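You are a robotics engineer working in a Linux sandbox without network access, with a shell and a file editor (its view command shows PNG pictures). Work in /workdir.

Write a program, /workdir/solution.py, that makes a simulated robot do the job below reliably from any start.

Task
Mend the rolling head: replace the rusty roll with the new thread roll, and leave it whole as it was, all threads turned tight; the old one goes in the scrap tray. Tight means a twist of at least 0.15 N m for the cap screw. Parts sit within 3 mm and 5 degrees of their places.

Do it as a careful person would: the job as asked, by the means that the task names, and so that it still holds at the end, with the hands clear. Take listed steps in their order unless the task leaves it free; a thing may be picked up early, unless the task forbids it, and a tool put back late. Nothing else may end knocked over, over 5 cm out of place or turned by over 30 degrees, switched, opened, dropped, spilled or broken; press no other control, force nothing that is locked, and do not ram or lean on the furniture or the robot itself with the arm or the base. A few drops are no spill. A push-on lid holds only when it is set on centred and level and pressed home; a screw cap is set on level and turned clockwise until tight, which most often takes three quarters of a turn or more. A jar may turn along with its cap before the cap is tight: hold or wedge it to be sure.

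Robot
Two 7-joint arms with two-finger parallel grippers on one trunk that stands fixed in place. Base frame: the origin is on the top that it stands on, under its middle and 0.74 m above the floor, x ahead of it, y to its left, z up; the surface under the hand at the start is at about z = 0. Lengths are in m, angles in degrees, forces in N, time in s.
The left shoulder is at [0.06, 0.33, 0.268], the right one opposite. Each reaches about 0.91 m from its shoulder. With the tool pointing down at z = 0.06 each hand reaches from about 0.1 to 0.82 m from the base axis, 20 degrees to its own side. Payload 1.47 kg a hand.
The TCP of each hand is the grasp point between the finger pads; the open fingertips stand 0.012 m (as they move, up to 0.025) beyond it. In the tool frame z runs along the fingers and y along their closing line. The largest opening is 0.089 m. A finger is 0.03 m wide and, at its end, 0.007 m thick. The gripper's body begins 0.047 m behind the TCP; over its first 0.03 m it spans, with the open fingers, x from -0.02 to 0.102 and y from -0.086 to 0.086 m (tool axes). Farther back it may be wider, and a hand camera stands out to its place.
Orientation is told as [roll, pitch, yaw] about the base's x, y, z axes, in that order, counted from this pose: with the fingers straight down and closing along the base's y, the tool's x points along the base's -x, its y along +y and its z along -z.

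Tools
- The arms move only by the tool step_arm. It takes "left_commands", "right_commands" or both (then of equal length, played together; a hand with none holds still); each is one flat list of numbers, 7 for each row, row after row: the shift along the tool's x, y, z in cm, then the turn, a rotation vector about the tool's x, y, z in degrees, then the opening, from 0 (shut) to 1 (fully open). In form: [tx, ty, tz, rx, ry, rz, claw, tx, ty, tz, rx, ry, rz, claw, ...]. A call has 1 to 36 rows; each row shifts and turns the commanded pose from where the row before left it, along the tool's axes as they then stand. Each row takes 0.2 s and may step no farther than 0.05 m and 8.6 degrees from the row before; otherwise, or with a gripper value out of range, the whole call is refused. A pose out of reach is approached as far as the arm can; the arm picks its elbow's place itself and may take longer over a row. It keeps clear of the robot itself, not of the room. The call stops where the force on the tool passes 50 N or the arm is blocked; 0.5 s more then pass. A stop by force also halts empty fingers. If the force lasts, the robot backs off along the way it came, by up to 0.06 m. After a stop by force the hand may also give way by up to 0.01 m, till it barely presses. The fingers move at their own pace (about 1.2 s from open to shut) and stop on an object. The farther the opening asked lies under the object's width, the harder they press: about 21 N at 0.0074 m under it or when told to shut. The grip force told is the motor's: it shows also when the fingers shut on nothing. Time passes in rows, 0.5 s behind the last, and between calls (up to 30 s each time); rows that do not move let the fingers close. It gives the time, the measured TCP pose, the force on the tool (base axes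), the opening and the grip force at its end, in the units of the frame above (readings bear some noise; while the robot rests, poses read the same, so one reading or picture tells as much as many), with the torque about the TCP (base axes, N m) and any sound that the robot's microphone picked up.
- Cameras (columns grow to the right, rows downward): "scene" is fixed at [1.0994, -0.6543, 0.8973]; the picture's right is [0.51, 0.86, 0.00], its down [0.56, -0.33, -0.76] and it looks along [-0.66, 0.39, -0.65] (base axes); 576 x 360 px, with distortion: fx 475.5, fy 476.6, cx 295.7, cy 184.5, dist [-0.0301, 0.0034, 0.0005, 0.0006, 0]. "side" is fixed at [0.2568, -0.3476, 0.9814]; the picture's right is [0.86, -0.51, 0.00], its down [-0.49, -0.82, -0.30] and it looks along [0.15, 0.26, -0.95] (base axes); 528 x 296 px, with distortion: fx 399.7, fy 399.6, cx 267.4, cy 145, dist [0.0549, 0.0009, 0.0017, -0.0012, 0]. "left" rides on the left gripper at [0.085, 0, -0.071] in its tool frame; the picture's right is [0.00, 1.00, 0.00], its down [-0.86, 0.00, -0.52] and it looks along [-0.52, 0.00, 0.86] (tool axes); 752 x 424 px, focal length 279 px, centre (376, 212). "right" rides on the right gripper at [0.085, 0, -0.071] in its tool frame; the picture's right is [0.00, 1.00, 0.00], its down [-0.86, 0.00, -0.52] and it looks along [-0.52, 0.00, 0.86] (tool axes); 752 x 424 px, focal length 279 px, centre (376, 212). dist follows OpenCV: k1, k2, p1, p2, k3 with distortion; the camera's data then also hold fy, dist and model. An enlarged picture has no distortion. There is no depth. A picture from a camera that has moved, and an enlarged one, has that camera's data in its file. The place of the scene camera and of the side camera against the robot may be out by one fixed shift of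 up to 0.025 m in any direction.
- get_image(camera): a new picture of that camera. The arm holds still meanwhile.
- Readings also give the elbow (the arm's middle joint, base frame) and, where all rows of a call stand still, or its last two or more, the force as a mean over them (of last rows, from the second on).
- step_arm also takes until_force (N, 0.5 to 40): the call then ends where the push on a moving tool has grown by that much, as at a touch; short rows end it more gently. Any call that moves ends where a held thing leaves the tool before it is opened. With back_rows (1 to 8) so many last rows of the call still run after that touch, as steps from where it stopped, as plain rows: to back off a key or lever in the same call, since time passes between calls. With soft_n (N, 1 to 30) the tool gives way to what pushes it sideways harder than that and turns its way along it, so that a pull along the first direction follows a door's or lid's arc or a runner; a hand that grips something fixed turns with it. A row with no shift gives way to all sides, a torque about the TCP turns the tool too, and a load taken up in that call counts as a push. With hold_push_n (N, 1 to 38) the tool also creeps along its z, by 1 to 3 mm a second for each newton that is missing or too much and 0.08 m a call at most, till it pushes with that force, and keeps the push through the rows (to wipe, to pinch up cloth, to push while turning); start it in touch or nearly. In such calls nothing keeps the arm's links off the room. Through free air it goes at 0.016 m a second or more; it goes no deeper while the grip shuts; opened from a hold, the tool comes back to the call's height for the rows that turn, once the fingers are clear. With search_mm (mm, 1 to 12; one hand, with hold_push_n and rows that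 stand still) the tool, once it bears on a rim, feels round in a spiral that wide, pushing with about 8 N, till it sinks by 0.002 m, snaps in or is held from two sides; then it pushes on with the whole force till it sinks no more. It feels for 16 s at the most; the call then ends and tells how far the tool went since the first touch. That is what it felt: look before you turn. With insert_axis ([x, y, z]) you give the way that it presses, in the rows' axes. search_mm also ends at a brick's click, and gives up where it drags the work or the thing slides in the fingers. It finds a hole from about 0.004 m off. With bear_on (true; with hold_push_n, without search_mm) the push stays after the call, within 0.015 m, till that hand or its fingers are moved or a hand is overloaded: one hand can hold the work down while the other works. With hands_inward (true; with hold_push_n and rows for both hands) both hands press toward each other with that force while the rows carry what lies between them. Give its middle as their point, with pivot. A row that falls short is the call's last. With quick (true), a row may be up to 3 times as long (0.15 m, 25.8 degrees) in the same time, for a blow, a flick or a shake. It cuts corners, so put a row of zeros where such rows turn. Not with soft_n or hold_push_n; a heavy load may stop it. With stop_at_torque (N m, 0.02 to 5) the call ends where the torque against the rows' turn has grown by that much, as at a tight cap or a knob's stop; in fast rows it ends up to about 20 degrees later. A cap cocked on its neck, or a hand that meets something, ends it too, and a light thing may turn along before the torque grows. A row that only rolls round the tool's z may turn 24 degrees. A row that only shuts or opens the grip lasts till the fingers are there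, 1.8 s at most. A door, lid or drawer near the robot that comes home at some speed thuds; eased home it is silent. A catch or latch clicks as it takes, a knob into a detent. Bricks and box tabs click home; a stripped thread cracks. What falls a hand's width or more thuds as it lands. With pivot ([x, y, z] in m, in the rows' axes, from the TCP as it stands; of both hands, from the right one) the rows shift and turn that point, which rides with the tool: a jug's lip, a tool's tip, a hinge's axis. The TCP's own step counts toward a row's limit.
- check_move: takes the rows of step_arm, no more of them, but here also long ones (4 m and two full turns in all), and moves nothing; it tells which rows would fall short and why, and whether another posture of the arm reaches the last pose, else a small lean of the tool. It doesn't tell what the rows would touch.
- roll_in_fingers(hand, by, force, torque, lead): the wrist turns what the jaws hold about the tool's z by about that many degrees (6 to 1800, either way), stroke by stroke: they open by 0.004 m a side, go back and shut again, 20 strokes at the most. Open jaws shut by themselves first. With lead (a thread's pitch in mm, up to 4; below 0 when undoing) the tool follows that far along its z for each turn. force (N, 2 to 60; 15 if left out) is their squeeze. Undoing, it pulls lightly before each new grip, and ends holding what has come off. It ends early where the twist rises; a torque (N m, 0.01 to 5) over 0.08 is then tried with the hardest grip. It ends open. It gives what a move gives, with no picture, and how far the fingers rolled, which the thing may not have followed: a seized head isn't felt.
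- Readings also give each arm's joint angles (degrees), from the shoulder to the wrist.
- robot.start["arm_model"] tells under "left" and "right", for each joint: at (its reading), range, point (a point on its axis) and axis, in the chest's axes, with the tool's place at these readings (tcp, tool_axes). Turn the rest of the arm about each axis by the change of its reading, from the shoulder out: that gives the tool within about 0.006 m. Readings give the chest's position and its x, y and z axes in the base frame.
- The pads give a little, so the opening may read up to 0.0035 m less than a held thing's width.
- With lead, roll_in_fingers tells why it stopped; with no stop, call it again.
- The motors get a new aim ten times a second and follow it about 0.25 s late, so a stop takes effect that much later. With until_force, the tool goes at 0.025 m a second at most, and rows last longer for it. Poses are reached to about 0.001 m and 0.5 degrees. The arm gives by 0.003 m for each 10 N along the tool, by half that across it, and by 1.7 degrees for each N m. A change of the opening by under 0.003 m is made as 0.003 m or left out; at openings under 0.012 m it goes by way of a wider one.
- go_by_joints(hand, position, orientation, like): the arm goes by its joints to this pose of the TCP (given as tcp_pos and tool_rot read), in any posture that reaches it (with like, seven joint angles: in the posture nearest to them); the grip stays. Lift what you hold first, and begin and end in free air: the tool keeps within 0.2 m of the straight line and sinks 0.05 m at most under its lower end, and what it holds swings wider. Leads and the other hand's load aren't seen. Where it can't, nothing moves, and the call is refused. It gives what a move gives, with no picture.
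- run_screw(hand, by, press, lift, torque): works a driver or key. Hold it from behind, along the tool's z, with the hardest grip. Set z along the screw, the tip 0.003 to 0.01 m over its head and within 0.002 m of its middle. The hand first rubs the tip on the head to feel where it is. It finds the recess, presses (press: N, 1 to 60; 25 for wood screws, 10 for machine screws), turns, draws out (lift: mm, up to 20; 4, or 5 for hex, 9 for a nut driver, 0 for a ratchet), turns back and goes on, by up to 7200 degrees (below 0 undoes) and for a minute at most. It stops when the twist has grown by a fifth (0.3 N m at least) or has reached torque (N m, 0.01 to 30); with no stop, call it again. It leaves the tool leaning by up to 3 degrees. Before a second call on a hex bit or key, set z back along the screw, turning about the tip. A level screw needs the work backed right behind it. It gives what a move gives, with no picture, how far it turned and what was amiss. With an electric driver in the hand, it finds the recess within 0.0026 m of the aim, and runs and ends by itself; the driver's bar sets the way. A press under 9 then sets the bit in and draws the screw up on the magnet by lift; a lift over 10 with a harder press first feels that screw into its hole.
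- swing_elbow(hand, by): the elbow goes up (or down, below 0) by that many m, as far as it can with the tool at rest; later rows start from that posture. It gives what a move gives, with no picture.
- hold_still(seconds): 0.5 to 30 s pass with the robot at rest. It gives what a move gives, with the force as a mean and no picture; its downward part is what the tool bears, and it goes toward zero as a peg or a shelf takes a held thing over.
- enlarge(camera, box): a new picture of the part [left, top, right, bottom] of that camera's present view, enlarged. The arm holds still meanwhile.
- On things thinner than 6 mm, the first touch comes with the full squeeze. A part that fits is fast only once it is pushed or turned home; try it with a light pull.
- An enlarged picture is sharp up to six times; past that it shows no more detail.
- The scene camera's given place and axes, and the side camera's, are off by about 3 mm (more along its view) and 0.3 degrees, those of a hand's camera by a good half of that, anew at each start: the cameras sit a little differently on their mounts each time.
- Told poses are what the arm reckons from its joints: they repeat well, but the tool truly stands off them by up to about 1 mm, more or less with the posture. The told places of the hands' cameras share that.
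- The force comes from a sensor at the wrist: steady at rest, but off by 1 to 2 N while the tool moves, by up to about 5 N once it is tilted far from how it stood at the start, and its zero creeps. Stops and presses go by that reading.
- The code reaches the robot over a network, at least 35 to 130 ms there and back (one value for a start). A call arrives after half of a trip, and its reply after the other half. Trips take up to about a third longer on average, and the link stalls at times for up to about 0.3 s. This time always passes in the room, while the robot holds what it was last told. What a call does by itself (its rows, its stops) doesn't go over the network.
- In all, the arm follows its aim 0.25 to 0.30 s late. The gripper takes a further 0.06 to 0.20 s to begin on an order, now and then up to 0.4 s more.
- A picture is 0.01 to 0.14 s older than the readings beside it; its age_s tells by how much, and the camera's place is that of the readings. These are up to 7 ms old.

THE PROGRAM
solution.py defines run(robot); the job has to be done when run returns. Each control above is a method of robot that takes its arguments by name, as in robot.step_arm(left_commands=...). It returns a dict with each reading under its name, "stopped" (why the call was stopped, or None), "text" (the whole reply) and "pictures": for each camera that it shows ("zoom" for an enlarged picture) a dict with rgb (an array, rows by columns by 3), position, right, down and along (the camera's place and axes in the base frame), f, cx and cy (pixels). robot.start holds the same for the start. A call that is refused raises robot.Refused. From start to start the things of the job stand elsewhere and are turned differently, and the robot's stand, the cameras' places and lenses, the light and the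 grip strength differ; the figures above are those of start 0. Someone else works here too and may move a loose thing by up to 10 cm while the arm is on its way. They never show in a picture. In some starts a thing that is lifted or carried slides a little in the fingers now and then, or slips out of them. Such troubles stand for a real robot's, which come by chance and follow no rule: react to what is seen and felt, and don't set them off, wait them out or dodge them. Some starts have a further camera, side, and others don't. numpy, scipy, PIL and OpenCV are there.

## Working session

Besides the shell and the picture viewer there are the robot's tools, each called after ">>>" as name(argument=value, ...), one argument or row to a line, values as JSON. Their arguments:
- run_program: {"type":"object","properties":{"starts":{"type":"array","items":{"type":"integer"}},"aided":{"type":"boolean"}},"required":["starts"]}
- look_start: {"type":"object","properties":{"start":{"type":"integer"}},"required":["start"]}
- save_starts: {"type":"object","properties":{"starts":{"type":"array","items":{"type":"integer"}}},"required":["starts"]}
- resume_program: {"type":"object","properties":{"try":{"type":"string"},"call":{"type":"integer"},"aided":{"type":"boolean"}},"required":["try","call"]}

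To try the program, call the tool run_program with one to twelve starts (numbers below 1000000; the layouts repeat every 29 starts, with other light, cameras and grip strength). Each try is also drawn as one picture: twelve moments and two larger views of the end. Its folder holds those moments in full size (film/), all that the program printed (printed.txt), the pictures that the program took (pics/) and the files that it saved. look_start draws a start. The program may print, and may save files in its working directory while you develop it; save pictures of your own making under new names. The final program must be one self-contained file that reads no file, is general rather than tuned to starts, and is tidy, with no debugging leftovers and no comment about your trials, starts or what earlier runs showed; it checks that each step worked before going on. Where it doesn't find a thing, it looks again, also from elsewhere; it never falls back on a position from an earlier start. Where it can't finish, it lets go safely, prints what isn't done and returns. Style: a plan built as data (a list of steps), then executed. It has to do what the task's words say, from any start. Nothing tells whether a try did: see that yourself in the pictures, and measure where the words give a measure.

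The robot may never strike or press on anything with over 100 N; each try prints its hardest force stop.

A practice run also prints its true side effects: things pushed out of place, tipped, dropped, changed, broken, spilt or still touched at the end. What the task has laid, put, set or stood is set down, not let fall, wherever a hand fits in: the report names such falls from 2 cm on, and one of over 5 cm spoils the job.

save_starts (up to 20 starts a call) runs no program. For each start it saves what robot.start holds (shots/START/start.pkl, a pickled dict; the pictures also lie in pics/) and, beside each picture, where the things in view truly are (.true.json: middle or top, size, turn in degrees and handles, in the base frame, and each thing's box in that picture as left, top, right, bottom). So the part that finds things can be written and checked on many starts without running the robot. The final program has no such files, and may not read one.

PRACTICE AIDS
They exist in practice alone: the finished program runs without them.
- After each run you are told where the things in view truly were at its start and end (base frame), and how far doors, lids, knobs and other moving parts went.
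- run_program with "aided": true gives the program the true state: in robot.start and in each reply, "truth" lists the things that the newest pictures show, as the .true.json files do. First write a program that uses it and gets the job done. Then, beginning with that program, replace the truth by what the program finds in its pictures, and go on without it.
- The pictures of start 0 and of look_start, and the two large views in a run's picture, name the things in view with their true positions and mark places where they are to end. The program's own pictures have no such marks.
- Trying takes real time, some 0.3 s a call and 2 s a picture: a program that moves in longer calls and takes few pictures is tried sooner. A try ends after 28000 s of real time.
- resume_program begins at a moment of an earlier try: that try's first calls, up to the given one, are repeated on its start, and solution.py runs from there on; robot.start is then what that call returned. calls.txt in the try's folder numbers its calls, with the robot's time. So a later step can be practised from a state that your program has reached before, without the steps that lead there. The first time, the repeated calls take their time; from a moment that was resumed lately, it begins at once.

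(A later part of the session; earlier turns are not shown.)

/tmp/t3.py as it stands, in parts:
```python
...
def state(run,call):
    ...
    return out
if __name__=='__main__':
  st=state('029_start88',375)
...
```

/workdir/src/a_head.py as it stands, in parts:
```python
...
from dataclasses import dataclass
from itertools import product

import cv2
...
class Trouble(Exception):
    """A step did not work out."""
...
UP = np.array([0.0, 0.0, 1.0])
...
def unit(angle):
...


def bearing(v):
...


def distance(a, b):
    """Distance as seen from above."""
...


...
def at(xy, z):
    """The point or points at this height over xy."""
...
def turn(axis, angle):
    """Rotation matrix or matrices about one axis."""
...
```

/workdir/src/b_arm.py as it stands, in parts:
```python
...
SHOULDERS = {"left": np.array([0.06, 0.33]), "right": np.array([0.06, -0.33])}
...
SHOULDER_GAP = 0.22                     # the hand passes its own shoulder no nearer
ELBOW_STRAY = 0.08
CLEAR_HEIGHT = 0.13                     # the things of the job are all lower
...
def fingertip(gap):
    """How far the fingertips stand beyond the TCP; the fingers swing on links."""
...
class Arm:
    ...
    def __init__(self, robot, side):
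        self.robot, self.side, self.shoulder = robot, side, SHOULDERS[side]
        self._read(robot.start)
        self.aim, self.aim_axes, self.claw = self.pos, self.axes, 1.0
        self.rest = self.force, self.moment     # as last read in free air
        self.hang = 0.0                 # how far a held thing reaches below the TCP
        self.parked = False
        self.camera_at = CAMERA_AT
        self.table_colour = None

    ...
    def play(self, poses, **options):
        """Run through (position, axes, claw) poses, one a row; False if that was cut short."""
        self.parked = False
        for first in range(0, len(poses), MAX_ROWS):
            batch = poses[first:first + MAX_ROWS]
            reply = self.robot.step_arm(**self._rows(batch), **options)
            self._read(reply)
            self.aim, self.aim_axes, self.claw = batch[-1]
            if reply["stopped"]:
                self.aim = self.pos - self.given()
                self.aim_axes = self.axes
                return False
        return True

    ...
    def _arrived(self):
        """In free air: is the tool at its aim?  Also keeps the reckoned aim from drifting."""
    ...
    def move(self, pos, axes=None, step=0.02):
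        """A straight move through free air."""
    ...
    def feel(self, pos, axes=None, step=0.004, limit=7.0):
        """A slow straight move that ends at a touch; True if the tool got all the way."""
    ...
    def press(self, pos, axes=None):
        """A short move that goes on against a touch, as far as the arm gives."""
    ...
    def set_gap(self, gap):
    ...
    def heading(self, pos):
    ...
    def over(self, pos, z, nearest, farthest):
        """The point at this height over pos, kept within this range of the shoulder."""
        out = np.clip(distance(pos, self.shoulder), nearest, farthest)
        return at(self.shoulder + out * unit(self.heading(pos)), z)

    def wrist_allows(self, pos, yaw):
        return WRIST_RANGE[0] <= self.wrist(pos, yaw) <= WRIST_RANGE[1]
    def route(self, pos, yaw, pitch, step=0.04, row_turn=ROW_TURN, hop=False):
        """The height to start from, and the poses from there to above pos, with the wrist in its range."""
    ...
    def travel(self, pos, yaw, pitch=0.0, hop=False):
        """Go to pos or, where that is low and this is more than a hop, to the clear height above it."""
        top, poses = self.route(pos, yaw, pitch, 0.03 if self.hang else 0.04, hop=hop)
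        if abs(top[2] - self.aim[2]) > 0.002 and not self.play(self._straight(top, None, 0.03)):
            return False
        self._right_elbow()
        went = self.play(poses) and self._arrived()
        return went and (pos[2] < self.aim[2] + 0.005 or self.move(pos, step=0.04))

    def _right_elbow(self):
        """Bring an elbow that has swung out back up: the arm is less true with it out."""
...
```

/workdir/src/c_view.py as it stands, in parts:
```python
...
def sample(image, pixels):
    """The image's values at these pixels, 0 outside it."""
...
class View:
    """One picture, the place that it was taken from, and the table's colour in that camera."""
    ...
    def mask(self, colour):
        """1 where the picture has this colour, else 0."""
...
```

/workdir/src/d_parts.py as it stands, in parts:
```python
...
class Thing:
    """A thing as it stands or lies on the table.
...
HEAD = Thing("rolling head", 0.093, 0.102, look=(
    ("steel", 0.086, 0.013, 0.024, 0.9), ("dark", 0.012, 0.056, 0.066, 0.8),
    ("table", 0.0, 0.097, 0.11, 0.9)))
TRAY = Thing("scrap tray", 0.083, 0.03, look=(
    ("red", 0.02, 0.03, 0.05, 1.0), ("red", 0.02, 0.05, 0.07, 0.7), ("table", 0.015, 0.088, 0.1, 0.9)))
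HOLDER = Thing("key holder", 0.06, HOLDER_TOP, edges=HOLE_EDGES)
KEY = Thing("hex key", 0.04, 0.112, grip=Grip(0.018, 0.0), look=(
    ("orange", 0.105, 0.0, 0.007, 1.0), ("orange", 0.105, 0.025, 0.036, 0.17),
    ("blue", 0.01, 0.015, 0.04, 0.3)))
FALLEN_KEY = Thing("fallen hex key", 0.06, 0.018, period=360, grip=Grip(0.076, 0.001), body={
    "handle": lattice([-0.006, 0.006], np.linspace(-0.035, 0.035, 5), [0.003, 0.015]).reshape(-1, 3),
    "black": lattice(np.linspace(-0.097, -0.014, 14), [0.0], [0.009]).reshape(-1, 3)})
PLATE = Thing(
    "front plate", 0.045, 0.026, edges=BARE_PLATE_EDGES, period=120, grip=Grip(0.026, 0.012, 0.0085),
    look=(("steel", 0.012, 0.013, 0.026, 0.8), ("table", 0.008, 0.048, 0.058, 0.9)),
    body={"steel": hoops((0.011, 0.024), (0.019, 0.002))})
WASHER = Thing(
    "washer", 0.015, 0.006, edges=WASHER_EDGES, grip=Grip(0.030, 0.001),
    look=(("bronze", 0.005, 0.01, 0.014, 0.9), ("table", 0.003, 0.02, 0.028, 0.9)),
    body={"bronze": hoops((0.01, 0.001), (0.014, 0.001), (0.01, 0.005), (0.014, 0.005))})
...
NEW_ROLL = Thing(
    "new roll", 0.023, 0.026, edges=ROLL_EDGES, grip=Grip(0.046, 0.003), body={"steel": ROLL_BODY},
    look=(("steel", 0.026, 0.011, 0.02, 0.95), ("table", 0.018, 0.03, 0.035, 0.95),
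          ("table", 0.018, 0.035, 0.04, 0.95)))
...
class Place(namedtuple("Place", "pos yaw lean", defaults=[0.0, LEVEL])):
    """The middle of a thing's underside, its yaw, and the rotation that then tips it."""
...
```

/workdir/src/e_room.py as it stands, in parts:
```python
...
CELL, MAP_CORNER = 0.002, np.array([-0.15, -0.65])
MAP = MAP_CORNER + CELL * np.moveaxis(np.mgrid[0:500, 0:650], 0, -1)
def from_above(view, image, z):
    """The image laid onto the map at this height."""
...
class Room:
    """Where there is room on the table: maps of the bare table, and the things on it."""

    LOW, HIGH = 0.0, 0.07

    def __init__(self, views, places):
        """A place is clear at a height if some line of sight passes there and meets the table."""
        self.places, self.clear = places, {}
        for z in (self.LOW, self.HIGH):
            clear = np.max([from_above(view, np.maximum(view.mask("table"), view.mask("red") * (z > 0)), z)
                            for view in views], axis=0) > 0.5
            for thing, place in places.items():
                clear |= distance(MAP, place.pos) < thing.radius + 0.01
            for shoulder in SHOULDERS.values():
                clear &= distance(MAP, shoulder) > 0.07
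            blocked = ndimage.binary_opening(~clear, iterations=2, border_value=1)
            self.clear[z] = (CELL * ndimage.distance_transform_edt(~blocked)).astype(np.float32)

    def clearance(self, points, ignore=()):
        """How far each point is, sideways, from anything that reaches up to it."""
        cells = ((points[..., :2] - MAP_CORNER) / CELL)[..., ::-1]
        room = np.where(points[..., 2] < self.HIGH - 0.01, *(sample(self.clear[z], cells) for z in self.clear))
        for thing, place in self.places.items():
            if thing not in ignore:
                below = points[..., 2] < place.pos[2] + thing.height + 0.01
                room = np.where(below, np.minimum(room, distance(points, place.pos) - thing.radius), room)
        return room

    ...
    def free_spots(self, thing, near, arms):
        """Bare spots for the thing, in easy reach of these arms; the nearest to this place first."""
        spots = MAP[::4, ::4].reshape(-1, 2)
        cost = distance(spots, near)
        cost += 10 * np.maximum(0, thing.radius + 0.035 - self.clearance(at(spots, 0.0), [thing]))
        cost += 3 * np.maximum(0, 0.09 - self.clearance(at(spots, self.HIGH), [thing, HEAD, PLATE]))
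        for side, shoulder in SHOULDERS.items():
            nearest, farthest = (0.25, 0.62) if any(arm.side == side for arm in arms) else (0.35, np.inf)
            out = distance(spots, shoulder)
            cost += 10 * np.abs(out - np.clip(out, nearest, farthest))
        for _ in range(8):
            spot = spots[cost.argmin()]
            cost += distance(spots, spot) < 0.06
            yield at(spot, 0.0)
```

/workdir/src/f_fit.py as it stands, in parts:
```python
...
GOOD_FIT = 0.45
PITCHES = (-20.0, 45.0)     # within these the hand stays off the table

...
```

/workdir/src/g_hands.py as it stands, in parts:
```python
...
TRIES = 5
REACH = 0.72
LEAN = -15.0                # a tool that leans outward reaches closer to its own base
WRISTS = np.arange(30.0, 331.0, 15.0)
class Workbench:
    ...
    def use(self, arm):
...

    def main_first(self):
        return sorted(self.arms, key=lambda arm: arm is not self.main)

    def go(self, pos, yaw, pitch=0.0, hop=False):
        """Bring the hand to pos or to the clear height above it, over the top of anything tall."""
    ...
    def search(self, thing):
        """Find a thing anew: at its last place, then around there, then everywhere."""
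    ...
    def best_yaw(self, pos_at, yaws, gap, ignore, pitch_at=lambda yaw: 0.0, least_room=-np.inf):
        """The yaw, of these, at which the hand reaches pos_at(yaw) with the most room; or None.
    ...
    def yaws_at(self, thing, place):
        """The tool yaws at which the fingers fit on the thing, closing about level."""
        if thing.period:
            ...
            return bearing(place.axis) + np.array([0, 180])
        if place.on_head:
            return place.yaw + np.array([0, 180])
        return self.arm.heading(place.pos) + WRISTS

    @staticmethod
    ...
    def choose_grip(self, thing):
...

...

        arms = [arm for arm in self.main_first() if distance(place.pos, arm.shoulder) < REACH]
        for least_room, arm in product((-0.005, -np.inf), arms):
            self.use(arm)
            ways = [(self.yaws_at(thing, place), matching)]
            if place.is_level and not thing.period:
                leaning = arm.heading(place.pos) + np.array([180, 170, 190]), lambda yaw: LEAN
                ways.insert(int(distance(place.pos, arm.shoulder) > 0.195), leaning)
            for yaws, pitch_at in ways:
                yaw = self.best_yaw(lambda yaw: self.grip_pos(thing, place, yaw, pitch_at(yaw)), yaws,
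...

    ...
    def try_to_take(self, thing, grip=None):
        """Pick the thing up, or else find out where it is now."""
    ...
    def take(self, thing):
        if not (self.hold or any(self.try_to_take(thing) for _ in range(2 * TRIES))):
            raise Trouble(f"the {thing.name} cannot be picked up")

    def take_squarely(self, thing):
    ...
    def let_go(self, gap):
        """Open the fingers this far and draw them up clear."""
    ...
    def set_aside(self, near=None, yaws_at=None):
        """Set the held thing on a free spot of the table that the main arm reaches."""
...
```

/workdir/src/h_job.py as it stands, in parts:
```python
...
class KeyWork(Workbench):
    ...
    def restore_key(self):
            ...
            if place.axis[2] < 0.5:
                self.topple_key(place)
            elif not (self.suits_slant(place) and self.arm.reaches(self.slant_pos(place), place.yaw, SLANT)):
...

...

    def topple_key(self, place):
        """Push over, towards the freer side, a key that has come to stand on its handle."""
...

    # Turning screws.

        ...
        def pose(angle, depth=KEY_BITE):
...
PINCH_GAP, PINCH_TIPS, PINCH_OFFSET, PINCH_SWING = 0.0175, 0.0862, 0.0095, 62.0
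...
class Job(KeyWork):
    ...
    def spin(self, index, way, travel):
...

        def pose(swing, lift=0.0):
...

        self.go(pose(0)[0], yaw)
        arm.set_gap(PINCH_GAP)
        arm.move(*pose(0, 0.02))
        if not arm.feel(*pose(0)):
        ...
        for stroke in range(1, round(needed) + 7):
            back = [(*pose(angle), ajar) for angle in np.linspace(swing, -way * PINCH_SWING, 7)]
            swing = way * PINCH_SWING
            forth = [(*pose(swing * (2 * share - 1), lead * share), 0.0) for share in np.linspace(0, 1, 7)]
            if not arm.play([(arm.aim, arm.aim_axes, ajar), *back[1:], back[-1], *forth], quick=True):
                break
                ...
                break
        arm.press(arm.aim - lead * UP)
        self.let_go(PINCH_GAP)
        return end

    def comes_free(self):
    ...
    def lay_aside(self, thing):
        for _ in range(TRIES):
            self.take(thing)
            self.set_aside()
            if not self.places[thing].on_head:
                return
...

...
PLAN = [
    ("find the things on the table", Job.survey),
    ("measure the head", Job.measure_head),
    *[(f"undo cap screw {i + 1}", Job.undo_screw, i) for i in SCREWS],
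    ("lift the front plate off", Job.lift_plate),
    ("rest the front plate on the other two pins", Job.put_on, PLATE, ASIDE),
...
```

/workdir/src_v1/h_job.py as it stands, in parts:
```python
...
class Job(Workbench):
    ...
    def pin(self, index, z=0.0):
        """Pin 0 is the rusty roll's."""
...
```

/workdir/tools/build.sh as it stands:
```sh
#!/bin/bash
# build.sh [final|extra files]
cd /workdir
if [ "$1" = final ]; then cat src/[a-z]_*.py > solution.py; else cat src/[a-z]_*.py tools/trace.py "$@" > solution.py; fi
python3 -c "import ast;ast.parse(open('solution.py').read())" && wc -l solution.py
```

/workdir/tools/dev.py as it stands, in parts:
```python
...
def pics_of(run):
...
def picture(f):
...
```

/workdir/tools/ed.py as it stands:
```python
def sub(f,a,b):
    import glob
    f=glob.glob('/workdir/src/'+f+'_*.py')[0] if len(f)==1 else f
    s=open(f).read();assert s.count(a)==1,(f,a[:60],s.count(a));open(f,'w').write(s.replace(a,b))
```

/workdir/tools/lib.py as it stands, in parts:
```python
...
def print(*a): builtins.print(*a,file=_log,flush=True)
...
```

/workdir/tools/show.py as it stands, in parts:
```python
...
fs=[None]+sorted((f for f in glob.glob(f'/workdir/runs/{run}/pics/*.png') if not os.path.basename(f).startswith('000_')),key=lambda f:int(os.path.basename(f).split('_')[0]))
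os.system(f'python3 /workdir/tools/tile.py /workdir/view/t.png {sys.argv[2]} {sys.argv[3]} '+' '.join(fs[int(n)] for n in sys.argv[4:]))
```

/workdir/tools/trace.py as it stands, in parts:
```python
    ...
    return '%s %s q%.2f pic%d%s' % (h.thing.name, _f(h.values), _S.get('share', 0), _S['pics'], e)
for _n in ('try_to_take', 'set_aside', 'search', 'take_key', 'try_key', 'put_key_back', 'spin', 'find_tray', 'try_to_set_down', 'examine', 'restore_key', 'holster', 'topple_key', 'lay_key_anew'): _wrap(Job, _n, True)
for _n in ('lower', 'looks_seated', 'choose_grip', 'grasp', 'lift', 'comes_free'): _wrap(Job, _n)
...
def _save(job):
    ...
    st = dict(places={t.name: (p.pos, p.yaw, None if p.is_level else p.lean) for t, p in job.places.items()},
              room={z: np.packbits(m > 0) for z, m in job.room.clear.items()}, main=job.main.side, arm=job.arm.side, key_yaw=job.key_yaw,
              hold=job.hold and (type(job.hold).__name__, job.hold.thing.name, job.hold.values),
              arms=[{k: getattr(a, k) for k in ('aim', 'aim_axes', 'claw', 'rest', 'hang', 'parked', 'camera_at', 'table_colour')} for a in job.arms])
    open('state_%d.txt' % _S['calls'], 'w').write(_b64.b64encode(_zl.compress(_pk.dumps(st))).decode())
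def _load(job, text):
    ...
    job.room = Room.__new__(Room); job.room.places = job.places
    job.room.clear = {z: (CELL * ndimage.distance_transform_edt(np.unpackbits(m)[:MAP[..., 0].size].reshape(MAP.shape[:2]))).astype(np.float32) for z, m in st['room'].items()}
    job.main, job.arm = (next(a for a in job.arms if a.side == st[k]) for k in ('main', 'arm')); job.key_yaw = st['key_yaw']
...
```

```bash
cd /workdir && cat > /tmp/e.py <<'E'
exec(open('tools/ed.py').read())
sub('e','''    LOW, HIGH = 0.0, 0.07

    def __init__(self, views, places):
        """A place is clear at a height if some line of sight passes there and meets the table."""
        self.places, self.clear = places, {}
        for z in (self.LOW, self.HIGH):
            clear = np.max([from_above(view, np.maximum(view.mask("table"), view.mask("red") * (z > 0)), z)
                            for view in views], axis=0) > 0.5
            for thing, place in places.items():
                clear |= distance(MAP, place.pos) < thing.radius + 0.01
            for shoulder in SHOULDERS.values():
                clear &= distance(MAP, shoulder) > 0.07
            blocked = ndimage.binary_opening(~clear, iterations=2, border_value=1)
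            self.clear[z] = (CELL * ndimage.distance_transform_edt(~blocked)).astype(np.float32)
''','''    LEVELS = (0.0, 0.07, 0.17)

    def __init__(self, views, places):
        """A place is clear from a height on if some line of sight passes there and meets the table.

        Narrow bays do not count as clear: they may lie under a roof.
        """
        def away_from(cells):
            return (CELL * ndimage.distance_transform_edt(~cells)).astype(np.float32)

        self.places, self.maps = places, []
        clear = np.any([distance(MAP, place.pos) < thing.radius + 0.015 for thing, place in places.items()], axis=0)
        bases = np.any([distance(MAP, shoulder) < 0.07 for shoulder in SHOULDERS.values()], axis=0)
        for z in self.LEVELS:
            for view, colour in product(views, ("table", "red", "blue")):
                clear |= from_above(view, view.mask(colour), z) > 0.5
            blocked = ndimage.binary_opening(~clear, iterations=2, border_value=1)
            clear = away_from(away_from(blocked) > 0.06) < 0.06
            self.maps.append(away_from(bases | ~clear))
''')
sub('e','''        room = np.where(points[..., 2] < self.HIGH - 0.01, *(sample(self.clear[z], cells) for z in self.clear))
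''','''        levels = np.digitize(points[..., 2] + 0.01, self.LEVELS[1:])
        room = np.choose(levels, [sample(level_map, cells) for level_map in self.maps])
''')
sub('e','at(spots, self.HIGH)','at(spots, 0.07)')
sub('tools/trace.py',"room={z: np.packbits(m > 0) for z, m in job.room.clear.items()}","room={z: np.packbits(m > 0) for z, m in zip(Room.LEVELS, job.room.maps)}")
sub('tools/trace.py',"job.room.clear = {z: (CELL * ndimage.distance_transform_edt(np.unpackbits(m)[:MAP[..., 0].size].reshape(MAP.shape[:2]))).astype(np.float32) for z, m in st['room'].items()}","job.room.maps = [(CELL * ndimage.distance_transform_edt(np.unpackbits(st['room'].get(z, st['room'][0.07]))[:MAP[..., 0].size].reshape(MAP.shape[:2]))).astype(np.float32) for z in Room.LEVELS]")
E
python3 /tmp/e.py; cat > /tmp/t5.py <<'E'
exec(open('/tmp/t3.py').read().split("if __name__")[0])
ims=[]
for run in sys.argv[1:]:
    c=sorted(int(re.findall(r'state_(\d+)',f)[0]) for f in glob.glob(f'/workdir/runs/{run}/state_*'))[0]
    st=state(run,c); V=[]
    for f in pics_of(run)[1:9]:
        p=picture(f); a=st['arms']['right' in f]; V.append(View(p,p['position'],a['table_colour']))
    T={t.name:t for t in (HEAD,TRAY,HOLDER,KEY,NEW_ROLL)}
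    t=time.time(); R=Room(V,{T[n]:Place(p) for n,(p,y,l) in st['places'].items()}); print(time.time()-t)
    im=np.dstack([sum((m>0)*80 for m in R.maps)]*3).astype('uint8')
    for n,(p,y,l) in st['places'].items():
        q=((p[:2]-MAP_CORNER)/CELL).astype(int); cv2.circle(im,(int(q[1]),int(q[0])),5,(0,0,255) if 'key' in n else (255,0,0),-1)
    for sh in SHOULDERS.values():
        q=((sh-MAP_CORNER)/CELL).astype(int); cv2.circle(im,(int(q[1]),int(q[0])),8,(0,200,0),-1)
    im=cv2.resize(im[::-1,::-1],None,fx=.6,fy=.6,interpolation=cv2.INTER_AREA); cv2.putText(im,run[-3:],(5,20),0,.7,(0,255,255),2); ims.append(np.pad(im,((2,2),(2,2),(0,0)),constant_values=255))
cv2.imwrite('/workdir/view/t.png',np.vstack([np.hstack(ims[:3]),np.hstack(ims[3:])]))
E
python3 /tmp/t5.py 037_start{203,205,207,211,212,224}
```

```text
2.891087532043457
2.9816455841064453
3.533374786376953
2.955483913421631
2.635502338409424
2.904083490371704
```

View /workdir/view/t.png

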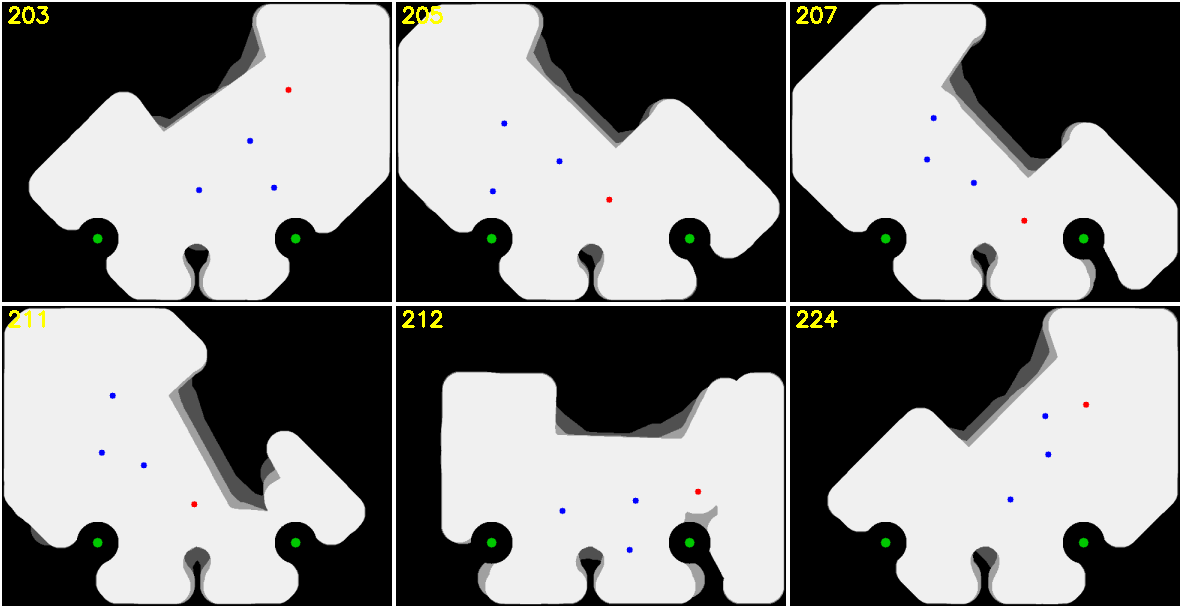

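```bash
cd /workdir && cat > /tmp/e.py <<'E'
exec(open('tools/ed.py').read())
sub('e','''        for z in self.LEVELS:
            for view, colour in product(views, ("table", "red", "blue")):
                clear |= from_above(view, view.mask(colour), z) > 0.5
''','''        lows = [view.mask("table") + view.mask("red") + view.mask("blue") for view in views]
        for z in self.LEVELS:
            clear |= np.max([from_above(view, low, z) for view, low in zip(views, lows)], axis=0) > 0.5
''')
sub('d','Thing("key holder", 0.06,','Thing("key holder", 0.065,')
sub('f','PITCHES = (-20.0, 45.0)','PITCHES = (-28.0, 45.0)')
sub('g','LEAN = -15.0                # a tool','LEANS = (-15.0, -28.0)      # a tool')
sub('g','''                leaning = arm.heading(place.pos) + np.array([180, 170, 190]), lambda yaw: LEAN
                ways.insert(int(distance(place.pos, arm.shoulder) > 0.195), leaning)
''','''                outward = arm.heading(place.pos) + np.array([180, 165, 195, 150, 210])
                ways += [(outward, lambda yaw, lean=lean: lean) for lean in LEANS]
                ways = ways[np.digitize(distance(place.pos, arm.shoulder), [0.195, 0.14]):]
''')
sub('g','''        if place.on_head:
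            return place.yaw + np.array([0, 180])
        return self.arm.heading(place.pos) + WRISTS
''','''        if place.on_head and (self.is_on_pin(place) or not self.failed_yaws):
            return place.yaw + np.array([0, 180])
        return self.arm.heading(place.pos) + WRISTS

    def is_on_pin(self, place):
        return distance(place.pos, self.pin(0)) < 0.006
''')
sub('g','''        if not (self.hold or any(self.try_to_take(thing) for _ in range(2 * TRIES))):
            raise Trouble(f"the {thing.name} cannot be picked up")
''','''        for _ in range(3 * TRIES):
            if self.hold or self.try_to_take(thing):
                return
            if len(self.failed_yaws) > 2 and thing is not PLATE and not self.is_on_pin(self.places[thing]):
                self.drag(thing)
        raise Trouble(f"the {thing.name} cannot be picked up")

    def drag(self, thing):
        """Set the fingertips on the top of a thing that lies badly, and draw it towards the open."""
        place = self.places[thing]
        points = place.pos + np.vstack(list(thing.body.values())) @ (place.lean @ turn("z", place.yaw)).T
        top = points[points[:, 2] > points[:, 2].max() - 0.003].mean(0) + fingertip(0.0) * UP
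        ways = np.arange(0, 360, 30) if place.is_level else bearing(place.axis) + np.array([0, 180])
        way = ways[self.room.clearance(at(top[:2] + 0.08 * unit(ways), 0.0), [thing]).argmax()]
        for arm in self.arms_near(top):
            yaw = self.best_yaw(lambda yaw: top, way + np.arange(0, 360, 90), 0.0, [thing, HEAD, PLATE])
            if yaw is not None:
                self.go(top, yaw)
                arm.set_gap(0.0)
                arm.move(top + 0.015 * UP)
                arm.feel(top - 0.008 * UP)
                arm.press(arm.aim - 0.0015 * UP)
                arm.feel(arm.aim + at(0.05 * unit(way), 0.0), limit=15.0)
                self.let_go(0.0)
                self.failed_yaws = []
                self.places[thing] = Place(at(place.pos, 0.0))
                return self.search(thing)
        raise Trouble(f"the {thing.name} is out of reach")
''')
sub('g','''    def main_first(self):
        return sorted(self.arms, key=lambda arm: arm is not self.main)
''','''    def arms_near(self, pos):
        """Put each arm that may reach pos to work in turn, the main one first."""
        for arm in sorted(self.arms, key=lambda arm: arm is not self.main):
            if distance(pos, arm.shoulder) < REACH:
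                self.use(arm)
                yield arm
''')
sub('g','''        arms = [arm for arm in self.main_first() if distance(place.pos, arm.shoulder) < REACH]
        for least_room, arm in product((-0.005, -np.inf), arms):
            self.use(arm)
''','''        for least_room, arm in ((room, arm) for room in (-0.005, -np.inf) for arm in self.arms_near(place.pos)):
''')
sub('a','from itertools import product\n','')
s=open('src/h_job.py').read(); i=s.index('    def topple_key'); j=s.index('    # Turning screws.')
open('src/h_job.py','w').write(s[:i]+s[j:])
sub('h','self.topple_key(place)','self.drag(FALLEN_KEY)')
sub('tools/trace.py',"'topple_key'","'drag'")
sub('h','''        arm.press(arm.aim - lead * UP)
        self.let_go(PINCH_GAP)
''','''        arm.press(arm.aim - lead * UP)
        arm.play(swing_open(0.0), quick=True)
        self.let_go(PINCH_GAP)
''')
sub('h','''        self.go(pose(0)[0], yaw)
        arm.set_gap(PINCH_GAP)
''','''        def swing_open(end):
            return [(arm.aim, arm.aim_axes, ajar), *[(*pose(a), ajar) for a in np.linspace(swing, end, 7)[1:]]]

        self.go(pose(0)[0], yaw)
        arm.set_gap(PINCH_GAP)
''')
sub('h','''            back = [(*pose(angle), ajar) for angle in np.linspace(swing, -way * PINCH_SWING, 7)]
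            swing = way * PINCH_SWING
''','''            back, swing = swing_open(-way * PINCH_SWING), way * PINCH_SWING
''')
sub('h','[(arm.aim, arm.aim_axes, ajar), *back[1:], back[-1], *forth]','[*back, back[-1], *forth]')
sub('h','''            self.take(thing)
            self.set_aside()
            if not self.places[thing].on_head:''','''            self.take(thing)
            self.set_aside(self.pin(0) + at(0.12 * unit(self.places[HEAD].yaw), 0.0))
            if not self.places[thing].on_head:''')
sub('b','''        out = np.clip(distance(pos, self.shoulder), nearest, farthest)
        return at(self.shoulder + out * unit(self.heading(pos)), z)
''','''        out = np.clip(distance(pos, self.shoulder), nearest, farthest)
        x, y = self.shoulder + out * unit(self.heading(pos))
        return np.array([max(x, np.sqrt(max(TRUNK_GAP ** 2 - y ** 2, 0.0))), y, z])
''')
sub('b','''kept within this range of the shoulder."""''','''kept within this range of the shoulder and off the trunk."""''')
sub('b','''ELBOW_STRAY =''','''TRUNK_GAP = 0.2                         # so far from the trunk it can turn freely
ELBOW_STRAY =''')
sub('b','''        top, poses = self.route(pos, yaw, pitch, 0.03 if self.hang else 0.04, hop=hop)
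''','''        if self.cramped and self.aim[0] < TRUNK_GAP:
            self.move(np.array([TRUNK_GAP, *self.aim[1:]]))
        top, poses = self.route(pos, yaw, pitch, 0.03 if self.hang else 0.04, hop=hop)
''')
sub('b','''        went = self.play(poses) and self._arrived()
        return went and (pos[2]''','''        played = self.play(poses)
        self.cramped = played and not self._arrived()
        return played and not self.cramped and (pos[2]''')
sub('b','''        self.parked = False
        self.camera_at''','''        self.parked = False
        self.cramped = False            # the last travel fell short
        self.camera_at''')
E
python3 /tmp/e.py; ls runs/037_start212/state_* runs/037_start95/state_*|tr '\n' ' '; tools/resume.sh 037_start212 216 9 <(echo "
def _go(job):
    for name, action, *a in PLAN[9:10]: action(job, *a)")
```

```text
runs/037_start212/state_101.txt runs/037_start212/state_130.txt runs/037_start212/state_139.txt runs/037_start212/state_160.txt runs/037_start212/state_179.txt runs/037_start212/state_216.txt runs/037_start212/state_24.txt runs/037_start212/state_38.txt runs/037_start212/state_71.txt runs/037_start95/state_124.txt runs/037_start95/state_133.txt runs/037_start95/state_149.txt runs/037_start95/state_167.txt runs/037_start95/state_201.txt runs/037_start95/state_227.txt runs/037_start95/state_24.txt runs/037_start95/state_36.txt runs/037_start95/state_66.txt runs/037_start95/state_95.txt 2038 solution.py
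```

>>> resume_program(
  try="037_start212",
  call=216,
  aided=true,
)

```text
start 212: the program ran to its end; ended at 704 s after 142 calls; force stops 0; side effects: none; picture: runs/038_start212/film.png
truly, at the start (base frame, m): thread roll middle [0.036, -0.128, 0.013], turned -88.0 degrees; thread roll middle [0.216, -0.177, 0.057], turned -90.0 degrees; bronze thrust washer middle [0.216, -0.177, 0.073], turned -90.0 degrees; thread roll middle [0.216, -0.123, 0.057], turned -90.0 degrees; bronze thrust washer middle [0.216, -0.123, 0.073], turned -90.0 degrees; front plate middle [0.192, -0.15, 0.089], turned -90.0 degrees; cap screw middle [0.169, -0.15, 0.082], turned -90.0 degrees; cap screw middle [0.216, -0.177, 0.082], turned -90.0 degrees; cap screw middle [0.216, -0.123, 0.082], turned -90.0 degrees; rusty roll middle [0.169, -0.15, 0.057], turned -90.0 degrees; scrap tray top [0.169, 0.093, 0.004], turned -58.0 degrees; leaflet middle [0.508, -0.096, 0.133], turned -92.0 degrees; tee handled hex key middle [0.23, -0.355, 0.058], turned -90.0 degrees; scrap tray middle [0.169, 0.093, 0.015], turned -58.0 degrees
truly, at the end (base frame, m): thread roll middle [0.169, -0.15, 0.057], turned 23.0 degrees; bronze thrust washer middle [0.258, -0.017, 0.003], turned 163.0 degrees; thread roll middle [0.216, -0.177, 0.057], turned -90.0 degrees; bronze thrust washer middle [0.216, -0.177, 0.073], turned -90.0 degrees; thread roll middle [0.216, -0.123, 0.057], turned -90.0 degrees; bronze thrust washer middle [0.216, -0.123, 0.073], turned -90.0 degrees; front plate middle [0.229, -0.143, 0.089], turned -149.0 degrees; cap screw middle [0.216, -0.123, 0.089], turned -133.0 degrees; cap screw middle [0.216, -0.177, 0.089], turned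 -132.0 degrees; cap screw middle [0.263, -0.15, 0.074], turned -130.0 degrees; rusty roll middle [0.169, 0.095, 0.017], turned -58.0 degrees; scrap tray top [0.169, 0.093, 0.004], turned -58.0 degrees; tee handled hex key middle [0.23, -0.355, 0.058], turned -90.0 degrees; scrap tray middle [0.169, 0.093, 0.015], turned -58.0 degrees; leaflet middle [0.508, -0.096, 0.133], turned -92.0 degrees
done
```

```bash
cd /workdir && cat > tools/l.sh <<'E'
#!/bin/bash
# l.sh RUN [FROM] [TO] [WIDTH]: compact log
sed -n "/${2:-.}/,/${3:-^NEVER}/p" /workdir/runs/$1/log.txt | sed -E 's/^ *[0-9.]+ //; s/  +/ /g; s/(left|right) hand //; s/out of reach, approached as far as the arm can/OOR/; s/would fall short/short/; s/the force on the tool changed by as much as was asked.*/touch/; s/; the commanded.*//; s/row [0-9, ]+\(row [0-9]+: the arm would//' | grep -v -E "swing_elbow|stops so far: [0-9]$|twist|> (search|examine|try_to_take)|examine -> True|truth|try_to_take -> " | cut -c1-${4:-120}
E
chmod +x tools/l.sh; tools/l.sh 038_start212
```

```text
#216 == put the new roll on
#217 choose_grip new_roll -> (366.6,0) 
#217 ! detour [154.7 59.9 206.0] [37.0 -129.8 155.4]
#222 sighting (_),new_roll -> [34.4 -129.0] pic1
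#224 fit_standing new_roll,[34.4 -129.0 0.0],0.008 -> P([35.6 -128.1 0.0],-0.0) q0.93 pic2 true [36.0 -128.0 0.0] tilt 0
#227 feel [35.6 -128.1 26.6] miss [0.2 0.0 -0.2] dF [ 0.1 0.3 -0.2] gap 59.9 elb -0.17
#228 grasp new_roll,366.6,0,0.06 -> False 
#240 fit_lying (_,_,_),new_roll,[35.6 -128.1 13.0] -> None q0.00 pic5 true [45.0 -220.0 0.0] tilt 0 yaw -88.0
#240 examine -> False 
#252 sighting (_,_,_,_),new_roll -> [46.0 -219.4] pic9
#252 leads (_,_,_,_),new_roll -> ([38.0 -222.0 5.0],[216.0 -182.0 35.0],[56.0 -208.0 45.0],[244.0 -168.0 5.0]) 
#260 fit_lying (_,_,_),new_roll,[46.0 -219.4 13.0] -> None q0.48 pic12 true [45.0 -220.0 0.0] tilt 0 yaw -88.0
#260 examine -> False 
#272 fit_lying (_,_,_,_),new_roll,[38.0 -222.0 5.0] -> P([44.9 -220.5 0.0],-10.4) q0.85 pic16 true [45.0 -220.0 0.0] til
#273 ! check_move short:  meet the robot's body; short by 0.01 m and 5.0 degrees; another posture of the arm reaches the
#274 ! check_move short:  meet the robot's body; short by 0.01 m and 6.0 degrees; another posture of the arm reaches the
#275 ! check_move short:  meet the robot's body; short by 0.036 m and 25.0 degrees; another posture of the arm reaches t
#278 ! check_move short:  meet the other arm; short by 0.004 m and 0.0 degrees; no clear posture reaches the last pose f
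#279 ! check_move short:  meet the other arm; short by 0.077 m and 2.0 degrees; no clear posture reaches the last pose f
#280 ! check_move short:  meet the other arm; short by 0.011 m and 1.0 degrees; no clear posture reaches the last pose f
#281 ! check_move short:  meet the other arm; short by 0.056 m and 0.0 degrees; no clear posture reaches the last pose f
#282 ! check_move short:  meet the other arm; short by 0.02 m and 2.0 degrees; no clear posture reaches the last pose fr
#283 ! check_move short:  meet the other arm; short by 0.02 m and 3.0 degrees; no clear posture reaches the last pose fr
#284 ! check_move short:  meet the other arm; short by 0.08 m and 2.0 degrees; no clear posture reaches the last pose fr
#285 ! check_move short:  meet the other arm; short by 0.082 m and 19.0 degrees; no clear posture reaches the last pose 
#286 ! check_move short:  meet the other arm; short by 0.019 m and 1.0 degrees; no clear posture reaches the last pose f
#287 ! check_move short:  meet the other arm; short by 0.077 m and 2.0 degrees; no clear posture reaches the last pose f
#288 ! check_move short:  meet the other arm; short by 0.03 m and 3.0 degrees; no clear posture reaches the last pose fr
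#289 ! check_move short:  meet the other arm; short by 0.081 m and 2.0 degrees; no clear posture reaches the last pose f
#290 ! check_move short:  meet the other arm; short by 0.043 m and 5.0 degrees; no clear posture reaches the last pose f
#291 ! check_move short:  meet the other arm; short by 0.014 m and 1.0 degrees; no clear posture reaches the last pose f
#292 ! check_move short:  meet the other arm; short by 0.085 m and 4.0 degrees; no clear posture reaches the last pose f
#293 ! check_move short:  meet the other arm; short by 0.032 m and 3.0 degrees; no clear posture reaches the last pose f
#294 ! check_move short:  meet the other arm; short by 0.095 m and 4.0 degrees; no clear posture reaches the last pose f
#295 ! check_move short:  meet the other arm; short by 0.049 m and 6.0 degrees; no clear posture reaches the last pose f
#296 ! check_move short:  meet the robot's body; short by 0.074 m and 0.0 degrees; another posture of the arm reaches th
#297 choose_grip new_roll -> (292.8,-28) 
#297 ! detour [263.3 -317.4 355.8] [42.6 -215.0 155.4]
#304 sighting (_),new_roll -> [44.0 -217.0] pic17
#306 fit_standing new_roll,[44.0 -217.0 0.0],0.008 -> P([44.8 -219.6 -0.0],-0.0) q0.82 pic18 true [45.0 -220.0 0.0] tilt
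#311 feel [42.5 -214.2 28.8] miss [-0.8 0.5 0.7] dF [0.2 0.1 0.4] gap 59.6 elb 0.02
#312 grasp new_roll,292.8,-28,0.06 -> True 
#313 feel [42.5 -214.2 43.8] miss [0.2 0.3 0.5] dF [ 0.3 0.4 -2.5] gap 45.5 elb 0.02
#313 lift P([44.8 -219.6 -0.0],-155.6),292.8 -> True 
#314 measure -> True new roll [-4.5 0.2 6.8 27.6 0.0] q0.80 pic19 err [-0.9 0.0 -0.2] tilt 0
#314 > set_aside 
#314 > try_to_set_down [-46.0 -98.0 0.0]
#315 ! check_move short:  meet the robot's body; short by 0.071 m and 5.0 degrees; no clear posture reaches the last pos
#316 ! check_move short:  meet the robot's body; short by 0.006 m and 0.0 degrees; no clear posture reaches the last pos
#317 ! check_move short:  meet the robot's body; short by 0.049 m and 0.0 degrees; no clear posture reaches the last pos
#318 ! check_move short:  meet the robot's body; short by 0.003 m and 0.0 degrees; no clear posture reaches the last pos
#319 ! check_move short: row 8 (row 8: joint 4, 7 at its end (1 is at the shoulder); short by 0.11 m and 0.0 degrees; an
#323 measure -> True new roll [-4.5 0.2 6.7 27.6 0.0] q0.77 pic20 err [-0.3 -0.9 -0.1] tilt 0
#325 feel [-52.7 -95.8 41.9] miss [-0.3 0.4 1.0] dF [ 0.2 0.6 -0.2] gap 45.5 elb 0.01
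#326 measure -> True new roll [-4.4 0.3 6.6 27.5 -0.0] q0.82 pic21 err [-0.4 -0.4 0.3] tilt 0
#327 feel [-52.6 -95.8 28.4] miss [-0.4 0.3 0.9] dF [1.6 0.1 3.3] gap 45.5 elb 0.01
#327 lower [-46.0 -98.0 0.0],339.6,0.012 -> -0.0005584 
#329 try_to_set_down -> True 
#330 choose_grip new_roll -> (294.6,0) 
#333 sighting (_),new_roll -> [-47.8 -97.3] pic22
#335 fit_standing new_roll,[-47.8 -97.3 0.0],0.008 -> P([-46.6 -97.6 0.0],-0.0) q0.86 pic23 true [-46.0 -98.0 0.0] tilt 
#338 feel [-46.6 -97.6 26.6] miss [-0.1 0.3 0.7] dF [0.3 0.4 0.2] gap 60.5 elb 0.00
#339 grasp new_roll,294.6,0,0.06 -> True 
#340 feel [-46.6 -97.6 41.6] miss [-0.3 0.2 1.0] dF [-0.2 0.2 -2.4] gap 45.5 elb 0.01
#340 lift P([-46.6 -97.6 0.0],339.6),294.6 -> True 
#341 measure -> True new roll [0.1 0.3 1.1 -0.2 -0.0] q0.52 pic24 err [-0.6 -0.7 0.5] tilt 0
#342 ! check_move short:  meet the robot's body; short by 0.042 m and 19.0 degrees; another posture of the arm reaches t
#346 measure -> True new roll [-0.0 0.0 6.8 -1.8 0.0] q0.63 pic25 err [-0.4 0.4 -0.3] tilt 1
#348 feel [169.4 -149.9 120.8] miss [-0.0 0.4 -0.3] dF [-0.2 0.6 -0.1] gap 45.5 elb -0.19
#349 measure -> True new roll [0.1 0.3 6.3 0.5 0.0] q0.81 pic26 err [-0.4 -0.8 0.2] tilt 2
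#351 feel [169.2 -150.2 109.3] miss [-0.4 0.2 1.1] dF [-1. 0.6 1.1] gap 45.5 elb -0.19
#352 feel [169.1 -150.1 74.8] miss [-0.1 0.1 1.8] dF [-4. 0.9 4.7] gap 45.5 elb -0.18
#352 lower [169.2 -149.9 44.0],360.1,0.044,(0.033) -> 0.0002624 
#358 fit_rise -> 0.0005577 q0.73 pic27
#358 looks_seated new_roll -> True 
#358 END
```

```bash
cd /workdir && cat > /tmp/e.py <<'E'
exec(open('tools/ed.py').read())
sub('e','''        cost = distance(spots, near)
''','''        cost = distance(spots, near) + 10 * np.maximum(0, 0.12 - spots[:, 0])
''')
sub('b','''        played = self.play(poses)
        self.cramped = played and not self._arrived()
        return played and not self.cramped and (pos[2] < self.aim[2] + 0.005 or self.move(pos, step=0.04))
''','''        played = self.play(poses)
        self.cramped = played and not self._arrived()
        if self.cramped or not played:
            return False
        self._right_elbow()
        return pos[2] < self.aim[2] + 0.005 or self.move(pos, step=0.04)
''')
E
python3 /tmp/e.py; tools/resume.sh 037_start95 227 10 <(echo "
def _go(job):
    for name, action, *a in PLAN[10:12]: action(job, *a)")
```

```text
2041 solution.py
```

>>> resume_program(
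  try="037_start95",
  call=227,
  aided=true,
)

```text
start 95: the program ran to its end; ended at 657 s after 82 calls; force stops 0; side effects: none; picture: runs/039_start95/film.png
truly, at the start (base frame, m): thread roll middle [0.362, 0.318, 0.013], turned -173.0 degrees; bronze thrust washer middle [0.296, 0.199, 0.073], turned -135.0 degrees; thread roll middle [0.31, 0.147, 0.057], turned -135.0 degrees; bronze thrust washer middle [0.31, 0.147, 0.073], turned -135.0 degrees; thread roll middle [0.348, 0.185, 0.057], turned -135.0 degrees; bronze thrust washer middle [0.348, 0.185, 0.073], turned -135.0 degrees; front plate middle [0.313, 0.182, 0.089], turned -135.0 degrees; cap screw middle [0.296, 0.199, 0.082], turned -135.0 degrees; cap screw middle [0.31, 0.147, 0.082], turned -135.0 degrees; cap screw middle [0.348, 0.185, 0.082], turned -135.0 degrees; rusty roll middle [0.296, 0.199, 0.057], turned -135.0 degrees; scrap tray top [0.55, 0.279, 0.004], turned -155.0 degrees; leaflet middle [0.411, -0.091, 0.133], turned -151.0 degrees; tee handled hex key middle [0.194, 0.011, 0.058], turned -135.0 degrees; scrap tray middle [0.55, 0.279, 0.015], turned -155.0 degrees
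truly, at the end (base frame, m): thread roll middle [0.296, 0.199, 0.057], turned 70.0 degrees; bronze thrust washer middle [0.296, 0.198, 0.073], turned -85.0 degrees; thread roll middle [0.31, 0.147, 0.057], turned -135.0 degrees; bronze thrust washer middle [0.31, 0.147, 0.073], turned -135.0 degrees; thread roll middle [0.348, 0.185, 0.057], turned -135.0 degrees; bronze thrust washer middle [0.348, 0.185, 0.073], turned -135.0 degrees; front plate middle [0.313, 0.182, 0.089], turned -135.0 degrees; cap screw middle [0.296, 0.199, 0.089], turned -77.0 degrees; cap screw middle [0.31, 0.147, 0.089], turned -82.0 degrees; cap screw middle [0.348, 0.185, 0.089], turned -87.0 degrees; rusty roll middle [0.551, 0.279, 0.017], turned -155.0 degrees; scrap tray top [0.55, 0.279, 0.004], turned -155.0 degrees; tee handled hex key middle [0.194, 0.011, 0.058], turned -135.0 degrees; leaflet middle [0.411, -0.091, 0.133], turned -151.0 degrees; scrap tray middle [0.55, 0.279, 0.015], turned -155.0 degrees
done
```

```bash
cd /workdir && tools/l.sh 039_start95 | head -70
```

```text
#227 == put the washer on
#228 choose_grip washer -> (184.7,0) 
#228 ! detour [337.5 171.5 155.4] [458.0 142.0 155.4]
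#233 sighting (_),washer -> [460.0 143.0] pic1
#235 fit_standing washer,[460.0 143.0 0.0],0.008 -> P([459.1 142.7 -0.6],-0.0) q0.94 pic2 true [459.0 143.0 0.0] tilt 0 
#238 feel [459.1 142.7 26.1] miss [0.3 -0.1 0.3] dF [ 0.1 0.1 -0.1] gap 43.5 elb -0.03
#239 grasp washer,184.7,0,0.044 -> True 
#240 feel [459.1 142.7 41.1] miss [-0.1 0.3 -0.1] dF [ 0.1 -0.1 -0.2] gap 30.0 elb -0.03
#240 lift P([459.1 142.7 -0.6],184.7),184.7 -> True 
#241 measure -> True washer [-0.7 0.0 21.3 -0.2 -0.0] q0.97 pic3 err [0.7 -0.1 -1.3] tilt 0
#244 ! step_arm stopped in row 7 (left hand): the held thing left the tool
#256 sighting (_,_,_,_),washer -> None pic7
#256 leads (_,_,_,_),washer -> ([346.0 186.0 95.0],[354.0 182.0 35.0],[380.0 182.0 5.0],[360.0 208.0 5.0]) 
#264 fit_lying (_,_,_),washer,[346.0 186.0 95.0] -> P([346.9 185.9 95.1],-132.9,lean31>114) q0.92 pic10 true [347.0 187.
#268 choose_grip washer -> (113.8,25) 
#273 feel [342.3 196.2 118.5] miss [-0.4 -0.0 -0.3] dF [ 0. -0.1 -0.1] gap 36.7 elb 0.05
#274 grasp washer,113.8,25,0.037 -> True 
#275 feel [342.3 196.2 133.5] miss [-0.2 0.3 -0.1] dF [-0.2 0. -0.4] gap 30.0 elb 0.04
#275 lift P([346.9 185.9 95.1],-132.9,lean31>114),113.8 -> True 
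#276 measure -> True washer [0.5 0.1 20.9 5.0 -0.0] q0.75 pic11 err [-0.0 0.3 -1.0] tilt 30
#279 measure -> True washer [0.3 0.1 20.9 4.8 0.0] q0.83 pic12 err [1.2 -0.5 -1.8] tilt 1
#281 feel [296.7 197.8 103.9] miss [0.0 0.0 -0.5] dF [-0.1 -0.2 -0.1] gap 30.0 elb -0.02
#282 feel [296.7 197.7 95.4] miss [0.1 0.2 0.7] dF [-0.9 0.6 4.3] gap 30.0 elb -0.01
#282 lower [295.6 198.7 70.0],134.9,0.018,(0.007) -> -0.0007642 
#287 fit_rise -> -0.001164 q0.59 pic13
#287 looks_seated washer -> True 
#287 == put the front plate on
#288 choose_grip front_plate -> (135.1,-10.35) 
#292 feel [350.4 144.2 110.2] miss [0.5 0.3 0.1] dF [ 0.1 0.1 -0.1] gap 33.2 elb -0.01
#293 grasp front_plate,135.1,-10.35,0.033 -> True 
#294 press [346.1 148.9 115.1] miss [-0.1 0.2 -1.7] dF [ 0.7 -1.9 -3.3] dM [-0.05 -0.03 0.08]
#295 press [346.2 148.6 115.1] miss [-0.2 0.5 -1.7] dF [ 0.4 -1.5 -3.2] dM [-0.04 -0.03 0.06]
#297 feel [346.2 148.6 135.0] miss [0.1 0.1 -0.7] dF [-0.1 0.1 -2.9] gap 25.9 elb -0.01
#297 lift P([339.7 154.8 75.1],75.1,lean10>-43),135.1 -> True 
#298 measure -> True front plate [-8.6 0.2 11.4 0.6 -60.2] q0.76 pic14 err [-4.0 -6.5 -1.1] tilt 1
#301 measure -> True front plate [-8.8 -0.2 11.3 0.3 -60.4] q0.75 pic15 err [-3.1 -6.5 -1.2] tilt 0
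#303 feel [326.7 178.4 114.2] miss [-0.1 0.2 -0.2] dF [0.1 0.4 0.3] gap 25.9 elb -0.03
#304 feel [326.7 178.5 111.7] miss [-0.2 0.1 1.3] dF [-1.5 1.5 5.4] gap 25.9 elb -0.03
#304 lower [318.1 176.3 76.0],195.2,0.017,(0.001) -> -0.0002309 
#309 fit_rise -> -0.0001094 q0.73 pic16
#309 looks_seated front_plate -> True 
#309 END
```

```bash
cd /workdir && cat > /tmp/x.py <<'E'
def _go(job):
    job.arm.aim, job.arm.aim_axes = job.arm.pos, job.arm.axes
    job.places[WASHER] = Place(np.array([0.339, 0.18, 0.095])); _S['held'] = 'washer'
    job.search(WASHER); job.drag(WASHER)
    for name, action, *a in PLAN[10:12]: action(job, *a)
E
tools/resume.sh 037_start95 227 10 /tmp/x.py
```

```text
2043 solution.py
```

>>> resume_program(
  try="037_start95",
  call=263,
  aided=true,
)

```text
start 95: the program ran to its end; ended at 709 s after 64 calls; force stops 10, the hardest at 74 N; side effects: thrust0 on the floor; picture: runs/040_start95/film.png
truly, at the start (base frame, m): thread roll middle [0.362, 0.318, 0.013], turned -173.0 degrees; bronze thrust washer middle [0.296, 0.199, 0.073], turned -135.0 degrees; thread roll middle [0.31, 0.147, 0.057], turned -135.0 degrees; bronze thrust washer middle [0.31, 0.147, 0.073], turned -135.0 degrees; thread roll middle [0.348, 0.185, 0.057], turned -135.0 degrees; bronze thrust washer middle [0.348, 0.185, 0.073], turned -135.0 degrees; front plate middle [0.313, 0.182, 0.089], turned -135.0 degrees; cap screw middle [0.296, 0.199, 0.082], turned -135.0 degrees; cap screw middle [0.31, 0.147, 0.082], turned -135.0 degrees; cap screw middle [0.348, 0.185, 0.082], turned -135.0 degrees; rusty roll middle [0.296, 0.199, 0.057], turned -135.0 degrees; scrap tray top [0.55, 0.279, 0.004], turned -155.0 degrees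; leaflet middle [0.411, -0.091, 0.133], turned -151.0 degrees; tee handled hex key middle [0.194, 0.011, 0.058], turned -135.0 degrees; scrap tray middle [0.55, 0.279, 0.015], turned -155.0 degrees
truly, at the end (base frame, m): thread roll middle [0.296, 0.198, 0.057], turned 70.0 degrees; bronze thrust washer middle [-2.861, 3.563, -0.725], turned 134.0 degrees; thread roll middle [0.31, 0.147, 0.057], turned -135.0 degrees; thread roll middle [0.348, 0.185, 0.057], turned -135.0 degrees; bronze thrust washer middle [0.348, 0.185, 0.073], turned -135.0 degrees; front plate middle [0.344, 0.161, 0.089], turned 165.0 degrees; cap screw middle [0.348, 0.185, 0.089], turned -137.0 degrees; cap screw middle [0.31, 0.147, 0.089], turned -142.0 degrees; cap screw middle [0.362, 0.132, 0.076], turned -146.0 degrees; rusty roll middle [0.551, 0.279, 0.017], turned -155.0 degrees; scrap tray top [0.55, 0.279, 0.004], turned -155.0 degrees; leaflet middle [0.411, -0.091, 0.133], turned -151.0 degrees
CRASH Refused('row 1 steps farther than a row can; nothing moved') (53, '_answer')
```

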